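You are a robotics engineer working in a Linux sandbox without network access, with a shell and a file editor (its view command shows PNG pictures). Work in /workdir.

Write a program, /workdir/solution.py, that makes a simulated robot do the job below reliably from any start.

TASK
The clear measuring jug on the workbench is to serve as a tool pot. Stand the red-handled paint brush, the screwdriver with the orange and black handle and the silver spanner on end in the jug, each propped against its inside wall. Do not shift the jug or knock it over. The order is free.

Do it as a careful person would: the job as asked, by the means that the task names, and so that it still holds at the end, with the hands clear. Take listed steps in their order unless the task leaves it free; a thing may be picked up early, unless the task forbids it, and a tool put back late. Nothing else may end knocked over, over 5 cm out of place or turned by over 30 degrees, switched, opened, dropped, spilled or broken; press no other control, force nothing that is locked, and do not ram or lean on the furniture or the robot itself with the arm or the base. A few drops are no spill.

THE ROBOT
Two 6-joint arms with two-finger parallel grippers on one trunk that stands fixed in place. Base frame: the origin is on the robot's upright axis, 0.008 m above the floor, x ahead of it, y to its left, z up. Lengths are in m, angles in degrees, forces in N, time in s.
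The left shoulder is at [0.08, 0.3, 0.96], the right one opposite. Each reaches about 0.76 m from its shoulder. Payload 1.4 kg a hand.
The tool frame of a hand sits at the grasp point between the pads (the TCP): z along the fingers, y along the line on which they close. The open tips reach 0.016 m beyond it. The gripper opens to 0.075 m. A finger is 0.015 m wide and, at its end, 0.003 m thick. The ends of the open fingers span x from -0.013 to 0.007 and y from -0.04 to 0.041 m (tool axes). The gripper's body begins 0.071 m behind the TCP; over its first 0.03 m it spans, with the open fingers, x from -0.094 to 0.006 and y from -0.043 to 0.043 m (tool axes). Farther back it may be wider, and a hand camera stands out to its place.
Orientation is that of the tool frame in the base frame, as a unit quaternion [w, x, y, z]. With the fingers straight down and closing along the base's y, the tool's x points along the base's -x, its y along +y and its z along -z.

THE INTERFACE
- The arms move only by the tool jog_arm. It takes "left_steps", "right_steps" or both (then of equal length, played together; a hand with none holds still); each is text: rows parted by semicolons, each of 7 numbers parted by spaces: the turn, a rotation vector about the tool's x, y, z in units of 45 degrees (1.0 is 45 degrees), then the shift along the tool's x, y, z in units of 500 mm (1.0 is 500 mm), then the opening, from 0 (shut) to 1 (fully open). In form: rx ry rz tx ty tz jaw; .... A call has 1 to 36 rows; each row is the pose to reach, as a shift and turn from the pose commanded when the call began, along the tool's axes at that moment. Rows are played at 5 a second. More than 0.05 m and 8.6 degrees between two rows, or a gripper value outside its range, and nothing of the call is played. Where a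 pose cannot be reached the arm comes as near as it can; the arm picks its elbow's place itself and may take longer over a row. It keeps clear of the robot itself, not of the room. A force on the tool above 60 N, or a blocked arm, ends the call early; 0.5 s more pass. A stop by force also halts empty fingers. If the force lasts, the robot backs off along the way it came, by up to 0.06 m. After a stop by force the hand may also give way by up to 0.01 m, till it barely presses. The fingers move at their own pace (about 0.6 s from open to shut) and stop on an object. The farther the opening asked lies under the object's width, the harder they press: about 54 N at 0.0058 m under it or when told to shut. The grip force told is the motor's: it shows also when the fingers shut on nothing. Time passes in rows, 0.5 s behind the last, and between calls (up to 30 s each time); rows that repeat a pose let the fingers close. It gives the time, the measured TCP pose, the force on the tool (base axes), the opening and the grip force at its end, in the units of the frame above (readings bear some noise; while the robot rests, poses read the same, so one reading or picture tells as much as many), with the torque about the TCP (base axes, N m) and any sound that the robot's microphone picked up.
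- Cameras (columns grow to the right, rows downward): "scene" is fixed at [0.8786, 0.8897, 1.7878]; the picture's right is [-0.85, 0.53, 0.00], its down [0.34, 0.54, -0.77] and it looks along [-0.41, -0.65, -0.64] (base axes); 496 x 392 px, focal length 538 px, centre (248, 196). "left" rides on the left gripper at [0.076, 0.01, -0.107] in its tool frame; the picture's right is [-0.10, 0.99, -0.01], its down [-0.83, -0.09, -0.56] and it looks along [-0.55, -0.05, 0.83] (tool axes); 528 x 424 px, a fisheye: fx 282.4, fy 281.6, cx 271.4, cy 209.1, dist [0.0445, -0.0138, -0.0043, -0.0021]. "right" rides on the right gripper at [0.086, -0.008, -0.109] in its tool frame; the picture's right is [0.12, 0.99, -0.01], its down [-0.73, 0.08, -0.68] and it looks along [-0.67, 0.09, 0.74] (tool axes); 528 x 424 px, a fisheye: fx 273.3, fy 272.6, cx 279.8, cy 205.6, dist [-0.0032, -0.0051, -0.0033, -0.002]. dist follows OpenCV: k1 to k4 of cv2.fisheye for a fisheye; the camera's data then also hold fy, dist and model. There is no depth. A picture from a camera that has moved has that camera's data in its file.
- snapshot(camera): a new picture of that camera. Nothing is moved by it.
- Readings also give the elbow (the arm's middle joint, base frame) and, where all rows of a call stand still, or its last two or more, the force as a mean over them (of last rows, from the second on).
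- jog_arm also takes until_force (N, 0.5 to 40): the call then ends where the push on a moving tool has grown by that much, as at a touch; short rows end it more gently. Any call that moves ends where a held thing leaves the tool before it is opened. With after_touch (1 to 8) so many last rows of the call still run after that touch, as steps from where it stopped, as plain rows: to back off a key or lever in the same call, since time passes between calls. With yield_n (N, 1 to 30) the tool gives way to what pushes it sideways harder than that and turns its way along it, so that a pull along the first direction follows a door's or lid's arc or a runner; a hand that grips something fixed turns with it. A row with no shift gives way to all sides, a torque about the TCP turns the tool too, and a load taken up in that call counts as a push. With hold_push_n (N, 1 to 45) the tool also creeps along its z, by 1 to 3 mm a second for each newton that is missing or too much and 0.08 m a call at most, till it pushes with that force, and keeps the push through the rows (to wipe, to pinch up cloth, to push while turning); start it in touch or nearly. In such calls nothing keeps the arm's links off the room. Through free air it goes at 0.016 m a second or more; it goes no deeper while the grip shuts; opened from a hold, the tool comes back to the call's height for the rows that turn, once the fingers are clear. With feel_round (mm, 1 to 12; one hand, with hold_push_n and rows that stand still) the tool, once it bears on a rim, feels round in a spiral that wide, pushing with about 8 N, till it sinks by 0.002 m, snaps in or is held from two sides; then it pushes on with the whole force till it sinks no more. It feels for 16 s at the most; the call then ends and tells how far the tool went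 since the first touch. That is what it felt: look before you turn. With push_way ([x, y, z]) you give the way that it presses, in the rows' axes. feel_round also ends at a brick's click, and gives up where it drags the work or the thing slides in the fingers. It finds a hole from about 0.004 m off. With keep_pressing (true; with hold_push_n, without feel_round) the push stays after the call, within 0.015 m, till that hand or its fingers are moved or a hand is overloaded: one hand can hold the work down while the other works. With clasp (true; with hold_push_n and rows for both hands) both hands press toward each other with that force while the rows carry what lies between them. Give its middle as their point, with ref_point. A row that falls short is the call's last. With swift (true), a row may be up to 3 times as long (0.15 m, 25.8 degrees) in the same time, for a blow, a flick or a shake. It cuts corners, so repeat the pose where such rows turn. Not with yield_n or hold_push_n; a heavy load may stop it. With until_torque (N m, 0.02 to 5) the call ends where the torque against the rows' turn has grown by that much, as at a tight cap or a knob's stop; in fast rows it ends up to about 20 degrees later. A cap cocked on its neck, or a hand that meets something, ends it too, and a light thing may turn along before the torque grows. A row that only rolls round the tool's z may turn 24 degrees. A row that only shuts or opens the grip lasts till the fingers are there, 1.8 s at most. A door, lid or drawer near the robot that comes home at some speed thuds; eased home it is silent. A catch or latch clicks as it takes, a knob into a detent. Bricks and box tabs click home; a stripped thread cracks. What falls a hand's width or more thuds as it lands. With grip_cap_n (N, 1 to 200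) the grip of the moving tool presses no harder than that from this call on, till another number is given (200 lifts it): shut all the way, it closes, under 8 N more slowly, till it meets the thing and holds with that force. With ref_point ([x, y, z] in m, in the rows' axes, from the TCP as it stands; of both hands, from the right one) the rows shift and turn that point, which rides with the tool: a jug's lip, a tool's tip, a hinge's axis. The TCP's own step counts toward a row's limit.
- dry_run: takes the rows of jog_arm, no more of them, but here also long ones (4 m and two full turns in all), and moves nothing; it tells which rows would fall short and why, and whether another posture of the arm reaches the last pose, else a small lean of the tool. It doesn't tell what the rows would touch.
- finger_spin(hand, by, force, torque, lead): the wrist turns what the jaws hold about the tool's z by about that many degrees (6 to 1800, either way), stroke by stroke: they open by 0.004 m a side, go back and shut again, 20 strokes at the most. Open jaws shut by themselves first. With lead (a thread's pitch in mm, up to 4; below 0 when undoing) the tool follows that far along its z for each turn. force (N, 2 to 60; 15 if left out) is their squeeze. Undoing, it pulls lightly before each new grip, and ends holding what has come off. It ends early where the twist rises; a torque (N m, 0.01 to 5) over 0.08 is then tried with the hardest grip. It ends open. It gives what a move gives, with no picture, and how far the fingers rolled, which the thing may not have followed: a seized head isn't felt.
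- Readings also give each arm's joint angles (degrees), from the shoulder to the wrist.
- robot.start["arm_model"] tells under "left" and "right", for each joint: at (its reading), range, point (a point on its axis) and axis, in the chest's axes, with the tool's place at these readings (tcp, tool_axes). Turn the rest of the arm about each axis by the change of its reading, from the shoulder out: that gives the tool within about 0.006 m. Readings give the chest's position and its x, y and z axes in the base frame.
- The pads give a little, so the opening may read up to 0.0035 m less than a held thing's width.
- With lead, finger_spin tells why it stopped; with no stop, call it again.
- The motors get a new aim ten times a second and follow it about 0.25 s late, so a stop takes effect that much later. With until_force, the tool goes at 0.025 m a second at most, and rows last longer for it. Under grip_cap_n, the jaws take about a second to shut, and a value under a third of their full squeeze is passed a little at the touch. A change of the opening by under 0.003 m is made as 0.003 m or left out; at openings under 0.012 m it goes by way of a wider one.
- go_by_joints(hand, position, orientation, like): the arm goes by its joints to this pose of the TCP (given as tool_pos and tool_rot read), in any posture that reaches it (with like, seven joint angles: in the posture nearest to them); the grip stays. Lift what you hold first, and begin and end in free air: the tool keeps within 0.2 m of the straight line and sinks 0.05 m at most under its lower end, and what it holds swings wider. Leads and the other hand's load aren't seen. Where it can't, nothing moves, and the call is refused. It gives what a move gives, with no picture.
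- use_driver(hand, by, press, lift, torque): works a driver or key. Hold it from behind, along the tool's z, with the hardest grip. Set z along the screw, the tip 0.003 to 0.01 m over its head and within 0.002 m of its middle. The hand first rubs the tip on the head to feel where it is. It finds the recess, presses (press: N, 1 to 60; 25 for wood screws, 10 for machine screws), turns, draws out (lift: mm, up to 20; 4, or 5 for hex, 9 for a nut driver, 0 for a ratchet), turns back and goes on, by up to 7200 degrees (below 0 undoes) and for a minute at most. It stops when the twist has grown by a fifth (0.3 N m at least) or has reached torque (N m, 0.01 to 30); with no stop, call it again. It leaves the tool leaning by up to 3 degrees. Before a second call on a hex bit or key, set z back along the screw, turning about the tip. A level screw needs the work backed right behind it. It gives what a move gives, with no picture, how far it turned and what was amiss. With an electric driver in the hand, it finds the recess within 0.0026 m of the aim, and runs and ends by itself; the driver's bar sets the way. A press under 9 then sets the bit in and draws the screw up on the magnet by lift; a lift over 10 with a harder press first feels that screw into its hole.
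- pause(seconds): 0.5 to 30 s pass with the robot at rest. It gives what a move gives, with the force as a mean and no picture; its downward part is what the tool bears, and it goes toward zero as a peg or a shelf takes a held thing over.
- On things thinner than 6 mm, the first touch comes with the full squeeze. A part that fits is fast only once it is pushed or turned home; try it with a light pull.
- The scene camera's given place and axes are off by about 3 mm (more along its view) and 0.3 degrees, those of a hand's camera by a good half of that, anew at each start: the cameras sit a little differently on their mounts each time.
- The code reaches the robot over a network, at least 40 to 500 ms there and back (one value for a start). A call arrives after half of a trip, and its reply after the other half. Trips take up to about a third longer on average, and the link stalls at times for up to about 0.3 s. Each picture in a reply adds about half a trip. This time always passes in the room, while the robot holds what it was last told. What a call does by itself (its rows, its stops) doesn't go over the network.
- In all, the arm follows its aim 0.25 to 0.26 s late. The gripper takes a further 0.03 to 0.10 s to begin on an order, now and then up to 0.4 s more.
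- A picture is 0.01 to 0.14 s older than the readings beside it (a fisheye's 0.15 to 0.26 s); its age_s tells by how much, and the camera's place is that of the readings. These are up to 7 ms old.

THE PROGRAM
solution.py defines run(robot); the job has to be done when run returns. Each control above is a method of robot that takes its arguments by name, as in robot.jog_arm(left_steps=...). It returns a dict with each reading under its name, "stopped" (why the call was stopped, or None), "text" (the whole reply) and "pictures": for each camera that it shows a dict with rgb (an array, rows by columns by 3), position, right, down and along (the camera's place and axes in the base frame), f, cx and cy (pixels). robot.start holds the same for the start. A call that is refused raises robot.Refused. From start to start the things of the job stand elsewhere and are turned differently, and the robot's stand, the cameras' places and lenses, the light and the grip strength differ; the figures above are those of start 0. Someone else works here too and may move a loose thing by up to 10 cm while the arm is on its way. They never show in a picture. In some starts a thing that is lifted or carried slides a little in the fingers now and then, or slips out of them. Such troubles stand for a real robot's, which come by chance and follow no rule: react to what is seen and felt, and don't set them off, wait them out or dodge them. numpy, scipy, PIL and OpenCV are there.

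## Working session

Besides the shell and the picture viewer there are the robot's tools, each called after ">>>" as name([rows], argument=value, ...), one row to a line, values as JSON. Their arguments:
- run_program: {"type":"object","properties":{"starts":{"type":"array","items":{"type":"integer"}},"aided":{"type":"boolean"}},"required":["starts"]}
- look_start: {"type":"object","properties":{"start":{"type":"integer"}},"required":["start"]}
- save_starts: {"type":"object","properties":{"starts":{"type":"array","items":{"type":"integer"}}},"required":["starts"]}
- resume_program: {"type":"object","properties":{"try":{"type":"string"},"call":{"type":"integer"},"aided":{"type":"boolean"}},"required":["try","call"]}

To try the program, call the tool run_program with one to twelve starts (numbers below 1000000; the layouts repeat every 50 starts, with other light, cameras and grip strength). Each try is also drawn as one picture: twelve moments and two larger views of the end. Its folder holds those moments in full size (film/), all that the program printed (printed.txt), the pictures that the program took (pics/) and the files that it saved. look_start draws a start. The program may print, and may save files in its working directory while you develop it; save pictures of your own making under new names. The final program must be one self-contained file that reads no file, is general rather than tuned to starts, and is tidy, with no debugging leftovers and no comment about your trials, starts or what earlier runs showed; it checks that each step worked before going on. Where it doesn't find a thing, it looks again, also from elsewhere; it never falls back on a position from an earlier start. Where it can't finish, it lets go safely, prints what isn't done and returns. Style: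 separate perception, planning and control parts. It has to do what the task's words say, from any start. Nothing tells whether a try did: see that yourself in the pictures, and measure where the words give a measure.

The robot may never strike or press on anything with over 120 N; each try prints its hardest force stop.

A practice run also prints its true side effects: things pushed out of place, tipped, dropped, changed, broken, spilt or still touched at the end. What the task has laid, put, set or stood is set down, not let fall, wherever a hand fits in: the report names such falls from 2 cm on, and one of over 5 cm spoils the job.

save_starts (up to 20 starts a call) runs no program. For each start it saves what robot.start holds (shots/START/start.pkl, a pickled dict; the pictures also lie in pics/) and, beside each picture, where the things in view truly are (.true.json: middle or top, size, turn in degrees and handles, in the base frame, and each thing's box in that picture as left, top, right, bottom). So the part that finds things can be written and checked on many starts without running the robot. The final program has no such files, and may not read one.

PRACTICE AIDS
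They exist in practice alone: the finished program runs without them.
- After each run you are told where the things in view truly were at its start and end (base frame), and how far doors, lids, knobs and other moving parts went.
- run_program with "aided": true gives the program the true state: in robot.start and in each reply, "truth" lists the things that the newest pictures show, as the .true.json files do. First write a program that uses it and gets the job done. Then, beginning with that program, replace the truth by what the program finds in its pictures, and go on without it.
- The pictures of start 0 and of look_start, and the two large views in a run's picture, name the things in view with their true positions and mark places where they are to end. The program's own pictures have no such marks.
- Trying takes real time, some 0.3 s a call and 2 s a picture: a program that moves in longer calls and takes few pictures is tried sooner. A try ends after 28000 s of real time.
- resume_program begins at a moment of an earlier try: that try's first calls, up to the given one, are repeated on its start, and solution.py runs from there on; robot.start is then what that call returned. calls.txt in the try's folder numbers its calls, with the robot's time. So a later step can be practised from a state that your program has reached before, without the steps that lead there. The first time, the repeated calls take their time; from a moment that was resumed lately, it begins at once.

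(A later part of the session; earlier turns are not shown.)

```bash
cd /workdir && wc -l parts/*.py && cat parts/60_plan.py
```

```text
  165 parts/10_geometry.py
  151 parts/20_models.py
  250 parts/30_view.py
  243 parts/40_find.py
   73 parts/50_jug.py
  345 parts/60_plan.py
  107 parts/70_control.py
  390 parts/80_job.py
 1724 total


# =============================================================================
# Planning
# =============================================================================

Take = namedtuple("Take", "grip opening")  # grip: the hand's pose in the tool's frame
Shift = namedtuple("Shift", "grip opening goal release")  # lay the tool down elsewhere; release: the hand's pose there
Rake = namedtuple("Rake", "grip opening pull")  # draw the tool nearer with the open fingers


class Load(namedtuple("Load", "tool seat")):
    """A held tool and its pose in the hand."""

    @property
    def station(self):
        """The place along the tool where the fingers press on it."""
        return self.seat.local(PADS)[0]

    def fits(self, opening):
        width = 2.0 * self.tool.section(self.station)[0]
        return 0.7 * width - 0.002 < opening < width + 0.009


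def lack(values, wanted):
    """Zero where there is enough of a margin, one where none is left, and more beyond."""
    return np.maximum(1.0 - values / wanted, 0.0) ** 2


def grip_pose(tool, station, tilt, squint, flip=0.0):
    """A hand round a lying tool, its lowest fingertip on the bench, in the tool's frame."""
    R = turn(squint, 0, 0) @ turn(0, 0, flip) @ turn(0, -tilt, 0) @ turn(180.0, 0, 0)
    tips = FINGER_FRONT * np.abs(R[..., 2, 0]) + (tool.section(station)[0] + 0.003) * np.abs(R[..., 2, 1])
    bite = (tips - tool.height) / R[..., 2, 2]
    return Pose(vector(station, 0.0, 0.0), R) @ Pose(vector(0.001, 0.0, bite - FINGER_TIP))


class Scene:
    """What is known of the room."""

    def __init__(self, bench, jug, lying):
        self.bench, self.jug = bench, jug
        self.lying, self.standing = lying, {}  # poses of the tools on the bench and of those in the jug

    def tool_distance(self, points, without=None):
        nearest = np.ones(points.shape[:-1])
        for tool, pose in {**self.lying, **self.standing}.items():
            if tool is not without:
                nearest = np.minimum(nearest, tool.distance(pose, points))
        return nearest

    def distance(self, points, without=None):
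        return np.minimum(self.jug.distance(points), self.tool_distance(points, without))


class Planner:
    """Plans the motions of one arm in a scene. All searches minimise sums of lacking margins."""

    HOVER = 0.06
    WORKABLE = 1.0  # the highest cost at which a plan is still taken
    NOD = 1.5  # how far a tool tips toward the shoulder as the jug's floor takes weight off the soft wrist

    def __init__(self, calibration, scene):
        self.calibration, self.kinematics, self.scene = calibration, calibration.kinematics, scene
        self.pivot = self.kinematics.points[0]
        self.side = np.sign(self.pivot[1])

    def strain(self, hand):
        slack, spare = self.calibration.margins(hand)
        return lack(slack, 8.0) + lack(spare - 0.002, 0.012)

    def above(self, hand, height):
        """A hand pose raised, and drawn in as far as the arm's reach demands."""
        hand = hand.shifted(height * UP)
        missing = max(0.003 + 0.15 * height - self.calibration.margins(hand)[1], 0.0)
        return self.calibration.attainable(hand.shifted(1.1 * missing * level(azimuth_of(self.pivot - hand.p))))

    def body(self, q, opening):
        """Centres and radii of balls that fill the hand, the wrist and the forearm."""
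        k = self.kinematics
        links, balls = k.links(q), hand_balls(opening, self.calibration.mount)
        forearm = k.points[3] + np.array([[0.0], [0.2], [0.4]]) * (k.points[2] - k.points[3])
        centres = [(links[5] @ k.tool).apply(balls[:, :3]), links[3].apply([k.wrist + [0.065, 0.0, 0.0]]),
                   links[2].apply(forearm)]
        return np.concatenate(centres, -2), np.r_[balls[:, 3], 0.04, 0.045, 0.04, 0.04]

    def hand_cost(self, hand, opening, without, wanted=0.02):
        """Cost of a hand pose down on the bench, and of the way down to it past the jug's rim."""
        centres, radii = self.body(self.kinematics.inverse(hand), opening)
        bench, jug = self.scene.bench, self.scene.jug
        passing = centres + np.clip(jug.mouth[2] - 0.008 - centres[..., 2:], 0.0, self.HOVER) * UP
        return (self.strain(hand) + lack(np.min(self.scene.tool_distance(centres, without) - radii, -1), wanted)
                + lack(np.min(jug.distance(passing) - radii, -1) - 0.005, max(wanted, 0.02))
                + lack(np.min((centres[..., 2] - radii)[..., radii > 0.01], -1) - bench.height, 0.025)
                + 0.3 * np.minimum(lack(np.min(bench.room(centres) - radii, -1), 0.015), 1.5))

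    def grip_cost(self, hand, opening, tool):
        """Cost of a grasp; a finger at the bench's edge should be the higher one, or it would shut on the edge."""
        tips = hand.apply([[0.0, side * opening / 2, FINGER_TIP] for side in (-1, 1)])
        hooked = ramp(self.scene.bench.inside(tips), 0.02, 0.008) * ramp(tips[..., 2] - tips[..., ::-1, 2], 0.003, 0.0)
        return self.hand_cost(hand, opening, tool) + 0.5 * hooked.max(-1)

    def bed_cost(self, tool, pose):
        """Cost of leaving a tool lying in a pose."""
        centres, radii, bench = pose.apply(tool.balls[:, :3]), tool.balls[:, 3], self.scene.bench
        return (lack(np.min(self.scene.distance(centres, tool) - radii, -1), 0.03)
                + 0.5 * lack(np.min(bench.room(centres) - radii, -1), 0.025)
                + lack(bench.inside(pose.apply([tool.balance, 0.0, 0.0])) - 0.03, 0.05)
                + 0.3 * lack(bench.inside(centres).min(-1), 0.04))

    def take_cost(self, tool, pose, tilt, squint):
        grip = grip_pose(tool, tool.hold, tilt, squint)
        return (self.grip_cost(pose @ grip, self.opening_for(tool, tool.hold), tool)
                + 0.3 * ((tilt - 12.0) / 14.0) ** 4 + 0.3 * (squint / tool.squint) ** 4
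                + 0.02 * ((tilt - 12.0) / 14.0) ** 2 + 0.02 * (squint / tool.squint) ** 2)

    @staticmethod
    def opening_for(tool, station):
        return 2.0 * tool.section(station)[0] + 0.028

    def plan_take(self, tool):
        """A grasp near the head from which the tool can be stood up."""
        pose = self.scene.lying[tool]
        x, value = climb(lambda x: -self.take_cost(tool, pose, *x.T), [12.0, 0.0], [10.0, tool.squint], 6, 60)
        return -value, Take(grip_pose(tool, tool.hold, *x), self.opening_for(tool, tool.hold))

    def plan_shift(self, tool):
        """A shift to a place where the tool can then be taken by its head."""
        outward = azimuth_of(self.scene.lying[tool].p - self.pivot)
        return self._plan_shift(tool, (outward - 85.0, outward + 85.0),
                                lambda goal, tilt, squint: 1.5 * self.take_cost(tool, goal, tilt, squint))

    def plan_gather(self, tool):
        """A shift that only brings the tool nearer, to be turned in a further step."""
        pose = self.scene.lying[tool]

        def remoteness(goal, *_):
            before, after = (np.linalg.norm((each.p - self.pivot)[..., :2], axis=-1) for each in (pose, goal))
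            return lack(before - after - 0.02, 0.03) + 0.3 * ramp(after, 0.48, 0.65)

        return self._plan_shift(tool, [azimuth_of(pose.R[:, 0])], remoteness)

    def _plan_shift(self, tool, headings, sequel):
        """A grasp at the waist and a place to lay the tool; sequel rates that place with a next grasp's angles.

        To reach farther, the hand may set the tool down rolled a little onto its edge.
        """
        pose = self.scene.lying[tool]
        yaw, outward = azimuth_of(pose.R[:, 0]), azimuth_of(pose.p - self.pivot)
        opening = self.opening_for(tool, np.linspace(*tool.waist)).max()

        def unpack(x, flip):
            grip, rolled = (grip_pose(tool, np.clip(x[..., 7], *tool.waist), x[..., 0], squint, flip)
                            for squint in (x[..., 1], x[..., 1] + x[..., 8]))
            goal = tool.lying(x[..., 2], x[..., 3], x[..., 4], self.scene.bench.height)
            return Shift(grip, opening, goal, goal @ rolled)

        def cost(x, flip):
            grip, _, goal, release = unpack(x, flip)
            return (self.grip_cost(pose @ grip, opening, tool) + self.hand_cost(release, opening, tool)
                    + self.bed_cost(tool, goal) + sequel(goal, x[:, 5], x[:, 6])
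                    + 0.2 * (x[:, 0] / 45.0) ** 4 + 0.1 * (x[:, 1] / tool.squint) ** 4 + 0.15 * (x[:, 8] / 25.0) ** 2
                    + 2.0 * np.sum((goal.p - pose.p) ** 2, 1) + 0.03 * ((x[:, 7] - tool.balance) / 0.04) ** 2)

        plans, place = [], (self.pivot + 0.47 * level(outward))[:2]
        spread = [15.0, 5.0, 0.04, 0.05, 20.0, 6.0, 4.0, 0.025, 12.0]
        for flip in (0.0, 180.0):
            if abs(wrap(yaw + flip - outward)) > 50.0:
                for heading in headings:
                    starts = [[tilt, 0.0, *place, heading, 12.0, 0.0, tool.balance, 0.0] for tilt in (-30.0, 0.0, 30.0)]
                    x, value = climb(lambda x: -cost(x, flip), starts, spread, 20, 120)
                    plans.append((-value, unpack(x, flip)))
        return min(plans, key=lambda plan: plan[0])

    def plan_rake(self, tool):
        """A place behind the tool for both open fingers, or for one, and the pull that brings it toward the arm."""
        pose, opening = self.scene.lying[tool], 0.07
        away = 90.0 * np.sign(pose.R[:, 1] @ (pose.p - self.pivot))
        inward = -pose.R @ level(away)
        needed = np.clip(np.linalg.norm((pose.p - self.pivot)[:2]) - 0.48, 0.04, 0.2)

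        def grip(x, roll):
            tip = [0.0, -np.sign(roll) * (opening / 2 + 0.003), FINGER_TIP] if roll else [FINGER_FRONT, 0.0, FINGER_TIP]
            spot = vector(x[..., 0], np.sign(away) * x[..., 1], -tool.height)
            return Pose(spot, hand_axes(away, x[..., 2], roll)) @ Pose(np.negative(tip))

        def cost(x, roll):
            hand, pull = pose @ grip(x, roll), x[:, 3:] * inward
            return (self.hand_cost(hand, opening, None, 0.008) + lack(x[:, 1], 0.015)
                    + np.max([self.hand_cost(hand.shifted(share * pull), opening, tool)
                              + self.bed_cost(tool, pose.shifted(share * pull)) for share in (0.4, 0.7, 1.0)], 0)
                    + 0.2 * ((x[:, 0] - tool.balance) / (0.004 if roll else 0.02)) ** 2 + 0.15 * bool(roll)
                    + 10.0 * x[:, 1] ** 2 + 0.4 * (x[:, 3] / needed - 1.0) ** 2 + lack(x[:, 3] - 0.02, 0.02))

        def run_up(hand):
            """How far the fingers go before they meet the tool."""
            ways, balls = np.arange(0.0, 0.06, 0.002), hand_balls(opening, self.calibration.mount)
            gaps = tool.distance(pose, hand.shifted(np.outer(ways, inward)).apply(balls[:, :3])) - balls[:, 3]
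            return ways[np.maximum(gaps.min(1), 0.0).argmin()]

        plans = []
        for roll in (0.0, -90.0, 90.0):
            x, value = climb(lambda x: -cost(x, roll), [tool.balance, 0.04, 35.0, needed], [0.005, 0.01, 10.0, 0.03])
            plans.append((-value, Rake(grip(x, roll), opening, (x[3] + run_up(pose @ grip(x, roll))) * inward)))
            note("rake", roll, x.round(3), round(value, 2), run_up(pose @ grip(x, roll)))
        return min(plans, key=lambda plan: plan[0])

    def plan_rest(self, load):
        """A free place on the bench to lay a held tool down."""
        tool = load.tool
        grip, opening = grip_pose(tool, load.station, 12.0, 0.0), self.opening_for(tool, load.station)

        def cost(x):
            goal = tool.lying(*x.T, self.scene.bench.height)
            return self.hand_cost(goal @ grip, opening, None) + self.bed_cost(tool, goal)

        starts = [[*(self.pivot + 0.45 * level(0.0))[:2], yaw] for yaw in range(0, 360, 30)]
        goal = tool.lying(*climb(lambda x: -cost(x), starts, [0.05, 0.06, 20.0])[0], self.scene.bench.height)
        return Shift(grip, opening, goal, goal @ grip)

    def plan_stand(self, load):
        """Nine tool poses from above the jug's mouth down to its floor, and four over to its wall."""
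        tool, jug, grip = load.tool, self.scene.jug, load.seat.inverse()
        width, thick = tool.section(tool.foot - Jug.HEIGHT)
        held = 2.0 * tool.section(load.station)[0]
        down, over = np.linspace(0.0, 1.0, 9)[:, None], np.linspace(0.25, 1.0, 4)[:, None]

        def path(x):
            foot, gate, slant = (vector(x[:, k, None], x[:, k + 1, None], z)
                                 for k, z in ((0, Jug.FLOOR), (2, Jug.HEIGHT), (4, 1.0)))
            sector, facing = x[:, 6:7], x[:, 7:8]
            rise = unit((1.0 - down) * unit(slant) + down * unit(gate - foot))
            depth = down * np.linalg.norm(gate - foot, axis=-1, keepdims=True) - (1.0 - down) * 0.045
            bulk = thick + (width - thick) * np.abs(np.sin(np.radians(facing - sector)))[..., None]
            rest = Jug.HEIGHT * UP + (Jug.radius(Jug.HEIGHT) - Jug.WALL - 0.007 - bulk) * level(sector)
            return tool.standing(jug.base + np.hstack([gate - depth * rise, np.repeat(foot, len(over), 1)]),
                                 np.hstack([rise, gate + over * (rest - gate) - foot]), facing)

        def gaps(centres, radii):
            return np.min([jug.distance(centres) - radii, self.scene.tool_distance(centres) - radii], -1)

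        def terms(x):
            """What must be met, and what is wished for."""
            poses = path(x)
            hands = poses @ grip
            leaving = self.withdrawal(hands[:, -1:])
            wall, neighbours = gaps(poses.apply(tool.balls[:, :3]), tool.balls[:, 3])
            hand_wall, hand_neighbours = np.min(
                [gaps(*self.body(self.kinematics.inverse(hand), opening)).min(-1)
                 for hand, opening in ((hands[:, 6::2], held), (leaving, held + 0.02))], 0)
            overhang = unit(poses.R[:, -1] @ [tool.balance - tool.foot, -tool.toe, 0.0])
            lean, skew = (np.degrees(np.arcsin(np.sum(overhang * level(x[:, 6] + a), 1))) for a in (0.0, 90.0))
            if tool.toe:  # on one toe, a little skew already lets a tool run along the rim
                wrists = (hands[:, -1] @ self.kinematics.tool.inverse()).apply(self.kinematics.wrist)
                skew += self.NOD * np.sin(np.radians(x[:, 6] - azimuth_of(wrists - self.pivot)))
            needs = [self.strain(hands).max(1), lack(wall[:, :4].min(1), 0.022), lack(wall[:, :9].min(1), 0.014),
                     lack(wall.min(1), 0.006), lack(hand_wall, 0.016), lack(neighbours.min(1) + 0.005, 0.007),
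                     0.5 * lack(hand_neighbours, 0.016), 0.5 * self.strain(leaving).max(1)]
            wishes = [0.3 * lack(neighbours[:, :5].min(1), 0.02), 0.3 * lack(neighbours.min(1), 0.009),
                      0.8 * lack(lean - 4.0, 10.0), 0.3 * np.log1p((skew / 3.3) ** 2),
                      0.3 * np.sum(x[:, 4:6] ** 2, 1), 0.5 * (1.0 - np.cos(np.radians(x[:, 6] - tool.sector))),
                      0.02 * lack(self.side * wrap(180.0 - x[:, 7]), 10.0),
                      0.1 * tool.flat * (np.sin(np.radians(x[:, 7] - x[:, 6])) / 0.4) ** 2]
            return needs, wishes

        def score(x):
            return -sum(map(sum, terms(x)))

        home, x, value = azimuth_of(self.pivot - jug.base), None, -np.inf
        for sector in tool.sector + np.array([0.0, -45.0, 45.0, -90.0, 90.0, -150.0, 150.0]):
            if value < -0.35:
                side, slant = 0.02 * level(sector)[:2], 0.1 * level(home)[:2]
                starts = [[*side, *side, *slant, sector, home + swing] for swing in range(-40, 41, 20)]
                fit = climb(score, starts, [0.01, 0.01, 0.01, 0.01, 0.12, 0.12, 15.0, 15.0], 16, 100)
                x, value = max((x, value), fit, key=lambda fit: fit[1])
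        note("stand", tool.name, x.round(3), *(np.ravel(t).round(2) for t in terms(x[None])))
        return float(np.max(terms(x[None])[0])), path(x[None])[0]

    @staticmethod
    def withdrawal(hand):
        """Hand poses that draw the open fingers back from a standing tool."""
        back = np.array([0.0, 0.02, 0.04, 0.07])[:, None]
        return (hand @ Pose(-back * UP)).shifted(0.3 * back * UP)

    def plan_view(self, target, wide, azimuth, elevation, distance):
        """A hand pose whose camera looks at a target from about that side, its picture's width along wide."""
        mount = self.calibration.mount
        free_middle = (np.degrees(np.arctan2(mount.R[0, 2], mount.R[2, 2])) + 10.0) / 2

        def hand(x):
            a, e, d, roll = np.moveaxis(x, -1, 0)
            sight = -unit(level(a) + np.tan(np.radians(e))[..., None] * UP)
            narrow = unit(np.cross(wide, sight))
            R = np.stack([narrow, np.cross(sight, narrow), sight], -1) @ turn(0, 0, roll) @ turn(0, -free_middle, 0)
            return Pose(target - d[..., None] * sight, R) @ Pose(-mount.p)

        def cost(x):
            return (3.0 * self.hand_cost(hand(x), 0.0, None, 0.07) + np.sin(np.radians(x[:, 3])) ** 2
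                    + 0.1 * np.sum(((x[:, :3] - [azimuth, elevation, distance]) / [20.0, 10.0, 0.04]) ** 2, 1))

        starts = [[azimuth, elevation, distance, roll] for roll in (0.0, 180.0)]
        return hand(climb(lambda x: -cost(x), starts, [20.0, 10.0, 0.03, 30.0], 7, 80)[0])

    def plan_watch(self, azimuth=138.0, elevation=25.0):
        """A pose at the arm's own side from which its camera sees the jug and the room above it."""
        return self.plan_view(self.scene.jug.mouth + 0.01 * UP, UP, azimuth * self.side, elevation, 0.33)

    def plan_route(self, start, goal, opening, load, other):
        """The least room along a way through the air, and its hand poses; other holds the balls of the other arm."""
        shares = np.linspace(0.0, 1.0, 25)[:, None]
        q0, q1 = self.kinematics.inverse(start), self.kinematics.inverse(goal)
        bench, (others, other_radii) = self.scene.bench, (part[other[1] >= 0.02] for part in other)
        others, other_radii = np.vstack([others, other[0][:1]]), np.r_[other_radii + 0.02, 0.04]
        farthest = max(np.linalg.norm((pose.p - self.pivot)[:2]) for pose in (start, goal))

        def joints(x):
            return (q0 + shares * (q1 - q0) + np.sin(np.pi * shares) * x[..., None, :6]
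                    + np.sin(2 * np.pi * shares) * x[..., None, 6:])

        def terms(x):
            q = joints(x)[:, :-1]
            hands, (centres, radii), astray = self.kinematics.forward(q), self.body(q, opening), 0.0
            if load:
                carried = (hands @ load.seat).apply(load.tool.balls[::-2, :3])
                centres, radii = np.concatenate([centres, carried], -2), np.r_[radii, load.tool.balls[::-2, 3]]
                astray = 0.1 * lack(bench.inside(carried.mean(-2)), 0.07)
            apart = np.linalg.norm(centres[..., ::4, None, :] - others, axis=-1) - other_radii
            fixed = np.min([self.scene.distance(centres), centres[..., 2] - bench.height - 0.01,
                            bench.room(centres) + 0.01, np.max(centres[..., ::2] - ARM_PLATE, -1)], 0)
            slack, spare = self.calibration.margins(hands)
            room = np.min([np.min(fixed - radii, -1), apart.min((-1, -2)), 0.008 * slack, 8.0 * spare], 0)
            leaving = ramp(np.linalg.norm(hands.p - start.p, axis=-1), 0.06, 0.01)
            room += leaving * np.maximum(0.012 - room[:, :1], 0.0)
            beyond = np.linalg.norm((hands.p - self.pivot)[..., :2], axis=-1) - farthest
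            return room[:, 1:].min(1), np.mean(lack(room, 0.05) + astray + lack(0.04 - beyond, 0.04), 1)

        def cost(x):
            least, crowding = terms(x)
            return 3.0 * lack(least, 0.025) + crowding + 0.1 * np.sum((x / 30.0) ** 2, 1)

        x = np.zeros(12)
        if cost(x[None])[0] > 0.03:
            x = climb(lambda x: -cost(x), x, np.repeat([12.0, 5.0], 6), 12, 50)[0]
        note("route", x.round(), terms(x[None]))
        return float(terms(x[None])[0][0]), self.kinematics.forward(joints(x)[1:])
```

```bash
cd /workdir && cat parts/80_job.py
```

```text
# =============================================================================
# Control: the job
# =============================================================================

class Job:
    # Stances for looking round: inward swivel, reach, height over the shoulder, tilt, roll and extra inward turn.
    HOME = (0, 0.28, 0.10, 16, 0, 0)
    BENCH_STANCES = [(12, 0.40, 0.13, 28, -85, 0), (0, 0.46, 0.10, 30, 0, 0), (-8, 0.37, 0.11, 20, 80, 0),
                     (8, 0.50, 0.15, 42, 100, 0), (12, 0.42, 0.14, 55, 15, 35)]
    MIDDLE_STANCES = [(20, 0.52, 0.24, 100, 0, 25), (35, 0.50, 0.24, 95, 0, -25), (33, 0.48, 0.20, 62, 0, -33),
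                      (40, 0.38, 0.14, 33, 0, -40), (25, 0.36, 0.12, 22, 0, 0)]
    # The least scores at which a fit to the pictures is believed.
    JUG_SCORE, LYING_SCORE, CLOSE_SCORE, HELD_SCORE, STANDING_SCORE = 0.3, 0.38, 0.28, 0.2, 0.25
    RELEASED_SCORE = 0.16  # for a tool that has been let go inside the jug
    SHUT = 0.003
    TRIES = 9

    def __init__(self, robot):
        self.arms = [Arm(robot, side) for side in ("left", "right")]
        self.scene = None
        self.planners, self.loads = {}, {}
        self.last_beds = {}  # where the tools lay that have left their places on the bench
        self.found_in = {}  # the views in which such tools were found again
        self.done = set()

    def other(self, arm):
        return self.arms[arm is self.arms[0]]

    def by_nearness(self, place):
        return sorted(self.arms, key=lambda arm: np.linalg.norm(place - self.planners[arm].pivot))

    # ---- moving about

    @staticmethod
    def stance(arm, swivel, reach, height, tilt, roll, inward):
        pivot, shoulder = arm.kinematics.points[:2]
        side = np.sign(pivot[1])
        place = [*pivot[:2], shoulder[2] + height] + reach * level(-side * swivel)
        return Pose(place, hand_axes(-side * (swivel + inward), tilt, side * roll))

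    def travel(self, arm, goal):
        if np.all(arm.pose.gap(goal) < (0.015, 2.5)) and abs(arm.jaw - arm.opening) < 0.005:
            return
        other, load = self.other(arm), self.loads.get(arm)
        balls = self.planners[other].body(other.kinematics.inverse(other.pose), other.opening)
        room, route = self.planners[arm].plan_route(arm.pose, goal, max(arm.jaw, arm.opening), load, balls)
        if room < 0.002:
            raise Setback("there is no clear way for the arm")
        arm.follow(route, arm.STEADY if load else arm.BRISK)

    def lift(self, arm):
        arm.follow([self.planners[arm].above(arm.pose, height) for height in (0.025, Planner.HOVER)], arm.GENTLE)

    def look_from(self, arm, pose):
        arm.jaw = self.SHUT
        self.travel(arm, pose)
        return arm.look()

    def step_aside(self, arm):
        """Take the arm to where it is out of the way and sees the jug."""
        arm.jaw = self.SHUT
        self.travel(arm, self.planners[arm].plan_watch())

    def watch(self, arm):
        self.step_aside(arm)
        return arm.look()

    # ---- finding things

    def survey(self):
        for arm in self.arms:
            arm.follow([arm.pose.shifted(max(arm.kinematics.points[1, 2] + 0.01 - arm.pose.p[2], 0.0) * UP)], arm.BRISK)
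            arm.jaw = self.SHUT
            arm.swing(self.stance(arm, *self.HOME))
        views = []
        for change in (np.zeros(6), (3, -0.02, 0.02, 8, -15, -8)):
            for arm in self.arms:
                for stance in (*self.BENCH_STANCES, *self.MIDDLE_STANCES, self.HOME):
                    arm.swing(self.stance(arm, *np.add(stance, change)))
                    views.append(arm.look())
            self.scene = self.read_scene(views)
            if self.scene:
                self.planners = {arm: Planner(arm.calibration, self.scene) for arm in self.arms}
                return
        raise Setback("the bench or the jug was not found")

    def read_scene(self, views):
        height = calibrate(views, [arm.calibration for arm in self.arms])
        if height is None:
            return None
        for arm in self.arms:
            own = [view for view in views if view.calibration is arm.calibration]
            wood = wood_colour(own, height)
            arm.wood += wood
            for view in own:
                view.colour -= wood
        keep("cal", height, [arm.calibration.values for arm in self.arms], [arm.wood for arm in self.arms])
        base, value = find_jug(views, height)
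        keep("jug", base)
        if value < self.JUG_SCORE:
            return None
        fits = {tool: find_lying(tool, views, height) for tool in TOOLS}
        lying = {tool: pose for tool, (pose, value) in fits.items() if value > self.LYING_SCORE}

        def known(points):
            return np.min([np.linalg.norm(points - base, axis=-1) - 0.08]
                          + [tool.distance(pose, points) - tool.height - 0.012 for tool, pose in lying.items()], 0)

        return Scene(Bench(views, height, known), Jug(base, find_handle(base, views)), lying)

    def spot(self, tool, views, expected=None):
        """Note where these views show the tool lying; false where they do not."""
        pose, value = find_lying(tool, views, self.scene.bench.height, expected)
        if value < self.LYING_SCORE:
            return False
        self.scene.standing.pop(tool, None)
        self.scene.lying[tool], self.found_in[tool] = pose, views
        return True

    def inspect(self, tool, views, least=STANDING_SCORE):
        """Note how these views show the tool standing in the jug; false where they do not."""
        pose, value = find_standing(tool, self.scene.jug, views, self.scene.standing.get(tool))
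        if value < least:
            return False
        self.scene.standing[tool] = pose
        self.done.add(tool)
        return True

    def look_over(self, place):
        """Two pictures of a part of the bench."""
        arm = self.by_nearness(place)[0]
        planner = self.planners[arm]
        inward = azimuth_of(planner.pivot - place)
        return [self.look_from(arm, planner.plan_view(spot, level(inward + 90.0), inward, 65.0, 0.33))
                for spot in place + [[-0.05], [0.05]] * level(inward)]

    def search(self, tool):
        """Find a tool again: near its last place, else anywhere on the bench or in the jug."""
        bed = self.last_beds.pop(tool, None)
        if bed and self.spot(tool, self.look_over(bed.p), bed):
            return
        views = []
        for arm in self.arms:
            self.step_aside(self.other(arm))
            for swivel in (-25.0, 0.0, 25.0):
                place = self.planners[arm].pivot * [1.0, 1.0, 0.0] + self.scene.bench.height * UP + 0.48 * level(swivel)
                with suppress(Setback):
                    views += self.look_over(place)
        if views and self.spot(tool, views):
            return
        least = self.RELEASED_SCORE if tool in self.scene.standing else self.STANDING_SCORE
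        if not self.inspect(tool, [self.watch(arm) for arm in self.arms], least):
            raise Setback("it was not found")

    def check_jug(self, view):
        """Whether a view shows the jug in its place."""
        jug = self.scene.jug
        base, value = find_jug([view], self.scene.bench.height, jug.base)
        note("jug moved", (1000 * (base - jug.base)).round(1), round(value, 2))
        return value > self.JUG_SCORE and np.linalg.norm(base - jug.base) < 0.014

    def follow_jug(self, arm):
        """See that the jug is in its place, or find it anew from several sides. Gives the arm's last view of it."""
        view = self.watch(arm)
        if self.check_jug(view):
            return view
        planner, old = self.planners[arm], self.scene.jug.base
        views = [view] + [self.look_from(arm, planner.plan_watch(azimuth, 45.0)) for azimuth in (115.0, 150.0)]
        base, value = find_jug(views, self.scene.bench.height, old)
        if value < self.JUG_SCORE:
            raise Setback("the jug was not found")
        self.scene.jug = Jug(base, find_handle(base, views))
        self.scene.standing = {tool: pose.shifted(base - old) for tool, pose in self.scene.standing.items()}
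        return self.watch(arm)

    # ---- on the bench

    def choose(self, tool):
        """The arm and the plan for the next step with a lying tool."""
        best, choice = np.inf, None
        for method, detour, leeway in ((Planner.plan_take, 0.0, 1.0), (Planner.plan_shift, 0.35, 1.0),
                                       (Planner.plan_gather, 0.6, 1.5), (Planner.plan_rake, 0.8, 2.0)):
            for arm in self.by_nearness(self.scene.lying[tool].p):
                if best > detour + 0.05:
                    cost, plan = method(self.planners[arm], tool)
                    note("plan", arm.side, type(plan).__name__, round(cost, 2))
                    if cost < leeway * Planner.WORKABLE and cost + detour < best:
                        best, choice = cost + detour, (arm, plan)
        if not choice:
            raise Setback("no hand can get at it")
        return choice

    def sight(self, arm, tool, least):
        """Refine a lying tool's pose in the picture of the hand over it; false where it has left that place."""
        known, earlier, view = self.scene.lying[tool], self.found_in.pop(tool, None), arm.look()
        pose, value = sharpen(tool, known, [view], 0.008, 0.005)
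        if value < least and earlier:
            pose, value = sharpen(tool, find_propped(tool, known, earlier, view), [view], 0.008, 0.005)
        note("sight", tool.name, round(value, 2), (1000 * known.local(pose.p)[:2]).round(1), pose.gap(known)[1].round(1))
        keep("fit", tool.name, pose.p, pose.R, value, [arm.call])
        if value > least:
            self.scene.lying[tool] = pose
        return value > least

    def approach(self, arm, tool, plan):
        """Bring the open fingers down to the tool, looking at it on the way; false where it has moved."""
        planner, lying = self.planners[arm], self.scene.lying
        arm.jaw = plan.opening
        self.travel(arm, planner.above(lying[tool] @ plan.grip, Planner.HOVER))
        if not self.sight(arm, tool, self.LYING_SCORE):
            return False
        arm.follow([planner.above(lying[tool] @ plan.grip, 2.0 * tool.height + 0.012)], arm.GENTLE)
        if not isinstance(plan, Rake) and not self.sight(arm, tool, self.CLOSE_SCORE):
            return False
        self.lower(arm, lying[tool] @ plan.grip)
        return isinstance(plan, Rake) or self.sight(arm, tool, self.CLOSE_SCORE)

    def lower(self, arm, goal):
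        heights = np.linspace(arm.pose.p[2] - goal.p[2], 0.012, 3)[1:]
        arm.follow([self.planners[arm].above(goal, height) for height in heights], arm.GENTLE)
        arm.touch_down(goal, -0.003 if arm in self.loads else 0.008)
        if arm.pose.p[2] < goal.p[2] - 0.005 and self.scene.bench.inside(goal.p) < 0.05:
            arm.settle(goal.shifted(0.004 * UP))  # the lower finger has gone down past the bench's edge

    def leave(self, arm, tool):
        """Raise the hand from a tool that is no longer where it was last seen."""
        self.last_beds[tool] = self.scene.lying.pop(tool)
        if arm.pose.p[2] < self.scene.bench.height + Planner.HOVER:
            self.lift(arm)

    def check_grip(self, arm):
        if not self.loads[arm].fits(arm.opening):
            raise Setback("it does not sit between the fingers")

    def pick_up(self, arm, tool, plan):
        arm.set_jaw(0.0)
        along = self.scene.lying[tool].local(arm.pose.p)[0] - plan.grip.p[0]
        load = Load(tool, plan.grip.shifted([along, 0.0, 0.0]).inverse())
        if not load.fits(arm.opening):
            arm.set_jaw(plan.opening)
            self.leave(arm, tool)
            raise Setback("the fingers missed it")
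        self.loads[arm] = load
        self.leave(arm, tool)
        self.check_grip(arm)

    def lay_down(self, arm, plan):
        tool, seat = self.loads[arm]
        droop = max(plan.goal.p[2] - tool.foot_at(plan.release @ seat)[2], 0.0)
        self.travel(arm, self.planners[arm].above(plan.release, Planner.HOVER + droop))
        self.lower(arm, plan.release)
        del self.loads[arm]
        self.scene.lying[tool] = plan.goal
        arm.set_jaw(plan.opening)
        self.lift(arm)

    def rake(self, arm, tool, plan):
        end = arm.command.shifted(plan.pull + 0.003 * UP)
        arm.follow([end, end.shifted(0.006 * UP - 0.012 * unit(plan.pull))], arm.GENTLE)
        self.scene.lying[tool] = self.scene.lying[tool].shifted(plan.pull)
        self.leave(arm, tool)

    def fetch(self, tool):
        """Get the tool into a hand by its head, first bringing it to where that can be done. Gives the arm."""
        for _ in range(8):
            if tool not in self.scene.lying:
                self.search(tool)
                if tool in self.done:
                    return None
            self.follow_jug(self.by_nearness(self.scene.lying[tool].p)[1])
            arm, plan = self.choose(tool)
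            self.step_aside(self.other(arm))
            if not self.approach(arm, tool, plan):
                self.leave(arm, tool)
            elif isinstance(plan, Rake):
                self.rake(arm, tool, plan)
            else:
                self.pick_up(arm, tool, plan)
                if isinstance(plan, Take):
                    return arm
                self.lay_down(arm, plan)
        raise Setback("it could not be taken up")

    # ---- at the jug

    def measure_load(self, arm, backdrop):
        """See how the tool sits in the hand. Gives how far that moves its foot, or None where it does not show."""
        self.check_grip(arm)
        (tool, seat), side_view = self.loads[arm], self.other(arm).look()
        if not self.check_jug(side_view):
            raise Setback("the jug is not in its place")
        found, value = find_held(tool, seat, arm.look(), side_view.keep_changes(backdrop))
        if value < self.HELD_SCORE:
            return None
        self.loads[arm] = Load(tool, found)
        return np.linalg.norm(tool.foot_at(found) - tool.foot_at(seat))

    def line_up(self, arm, backdrop):
        """Bring the tool's foot over the jug's mouth. Gives the tool's way in."""
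        for _ in range(4):
            cost, path = self.planners[arm].plan_stand(self.loads[arm])
            if cost > Planner.WORKABLE:
                raise Setback("there is no way into the jug as it is held")
            self.travel(arm, path[0] @ self.loads[arm].seat.inverse())
            change = self.measure_load(arm, backdrop)
            if change is None:
                raise Setback("it does not show in the hand")
            if change < 0.012:
                break
        return path

    def insert(self, arm, path, backdrop):
        """Lower the tool in stages and lean it over; after a setback, draw it out the way it came."""
        try:
            for stage in (path[:2], path[2:5], path[5:8]):
                hands = stage @ self.loads[arm].seat.inverse()
                arm.follow(hands, arm.GENTLE)
                arm.settle(hands[-1], 0.003)
                self.measure_load(arm, backdrop)
            hands = path[8:] @ self.loads[arm].seat.inverse()
            arm.follow(hands.shifted(0.018 * UP), arm.GENTLE)
            arm.touch_down(hands[-1], -0.005)
        except Setback:
            hands = path[-2::-1] @ self.loads[arm].seat.inverse()
            arm.follow([hand for hand in hands[:-1] if hand.p[2] > arm.pose.p[2]] + [hands[-1]], arm.GENTLE)
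            raise

    def stand(self, arm):
        backdrop = self.follow_jug(self.other(arm))
        self.insert(arm, self.line_up(arm, backdrop), backdrop)
        tool, seat = self.loads.pop(arm)
        self.scene.standing[tool] = arm.pose @ seat
        keep("release", tool.name, (arm.pose @ seat).p, (arm.pose @ seat).R)
        for play in (0.007, 0.013):  # barely open at first, so that the fingers guide the tool to the wall
            arm.set_jaw(arm.opening + play)
        with suppress(Setback):  # a withdrawal that a joint's end cuts short has still freed the fingers
            arm.follow(Planner.withdrawal(arm.pose)[1:], arm.GENTLE)
        views = [self.watch(arm), self.other(arm).look()]
        for each in self.scene.standing:
            self.inspect(each, views)
        if tool not in self.done and not self.inspect(tool, [views[1].keep_changes(backdrop)], self.RELEASED_SCORE):
            raise Setback("it does not show in the jug")

    # ---- the whole job

    def recover(self, arm):
        """After a setback, get the hand empty and into free air."""
        for _ in range(3):
            if arm in self.loads and arm.opening < self.SHUT:
                del self.loads[arm]
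            with suppress(Setback):
                if arm.pose.p[2] < self.scene.bench.height + 0.05:
                    self.lift(arm)
                if arm in self.loads:
                    self.lay_down(arm, self.planners[arm].plan_rest(self.loads[arm]))
                return
        with suppress(Setback):
            lowest = arm.pose.shifted((self.scene.bench.height + 0.02 - arm.pose.p[2]) * UP)
            arm.follow([lowest], arm.GENTLE, until_force=12.0)
        arm.set_jaw(arm.opening + 0.02)
        raise Setback(f"the {arm.side} arm has no clear way")

    def run(self):
        self.survey()
        tries = dict.fromkeys(TOOLS, 0)
        while waiting := [tool for tool in TOOLS if tool not in self.done and tries[tool] < self.TRIES]:
            tool = min(waiting, key=lambda tool: tries[tool] // 3)
            tries[tool] += 1
            try:
                if arm := self.fetch(tool):
                    self.stand(arm)
            except Setback as setback:
                print(f"{tool.name}: {setback}")
                note("SETBACK", tool.name, setback)
                for arm in self.arms:
                    self.recover(arm)
        for arm in self.arms:
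            self.step_aside(arm)


def run(robot):
    job = Job(robot)
    try:
        job.run()
    except Setback as setback:
        print(f"Stopped: {setback}")
    missing = [tool.name for tool in TOOLS if tool not in job.done]
    print(f"Not standing in the jug: {', '.join(missing)}" if missing else "All three tools stand in the jug")
```

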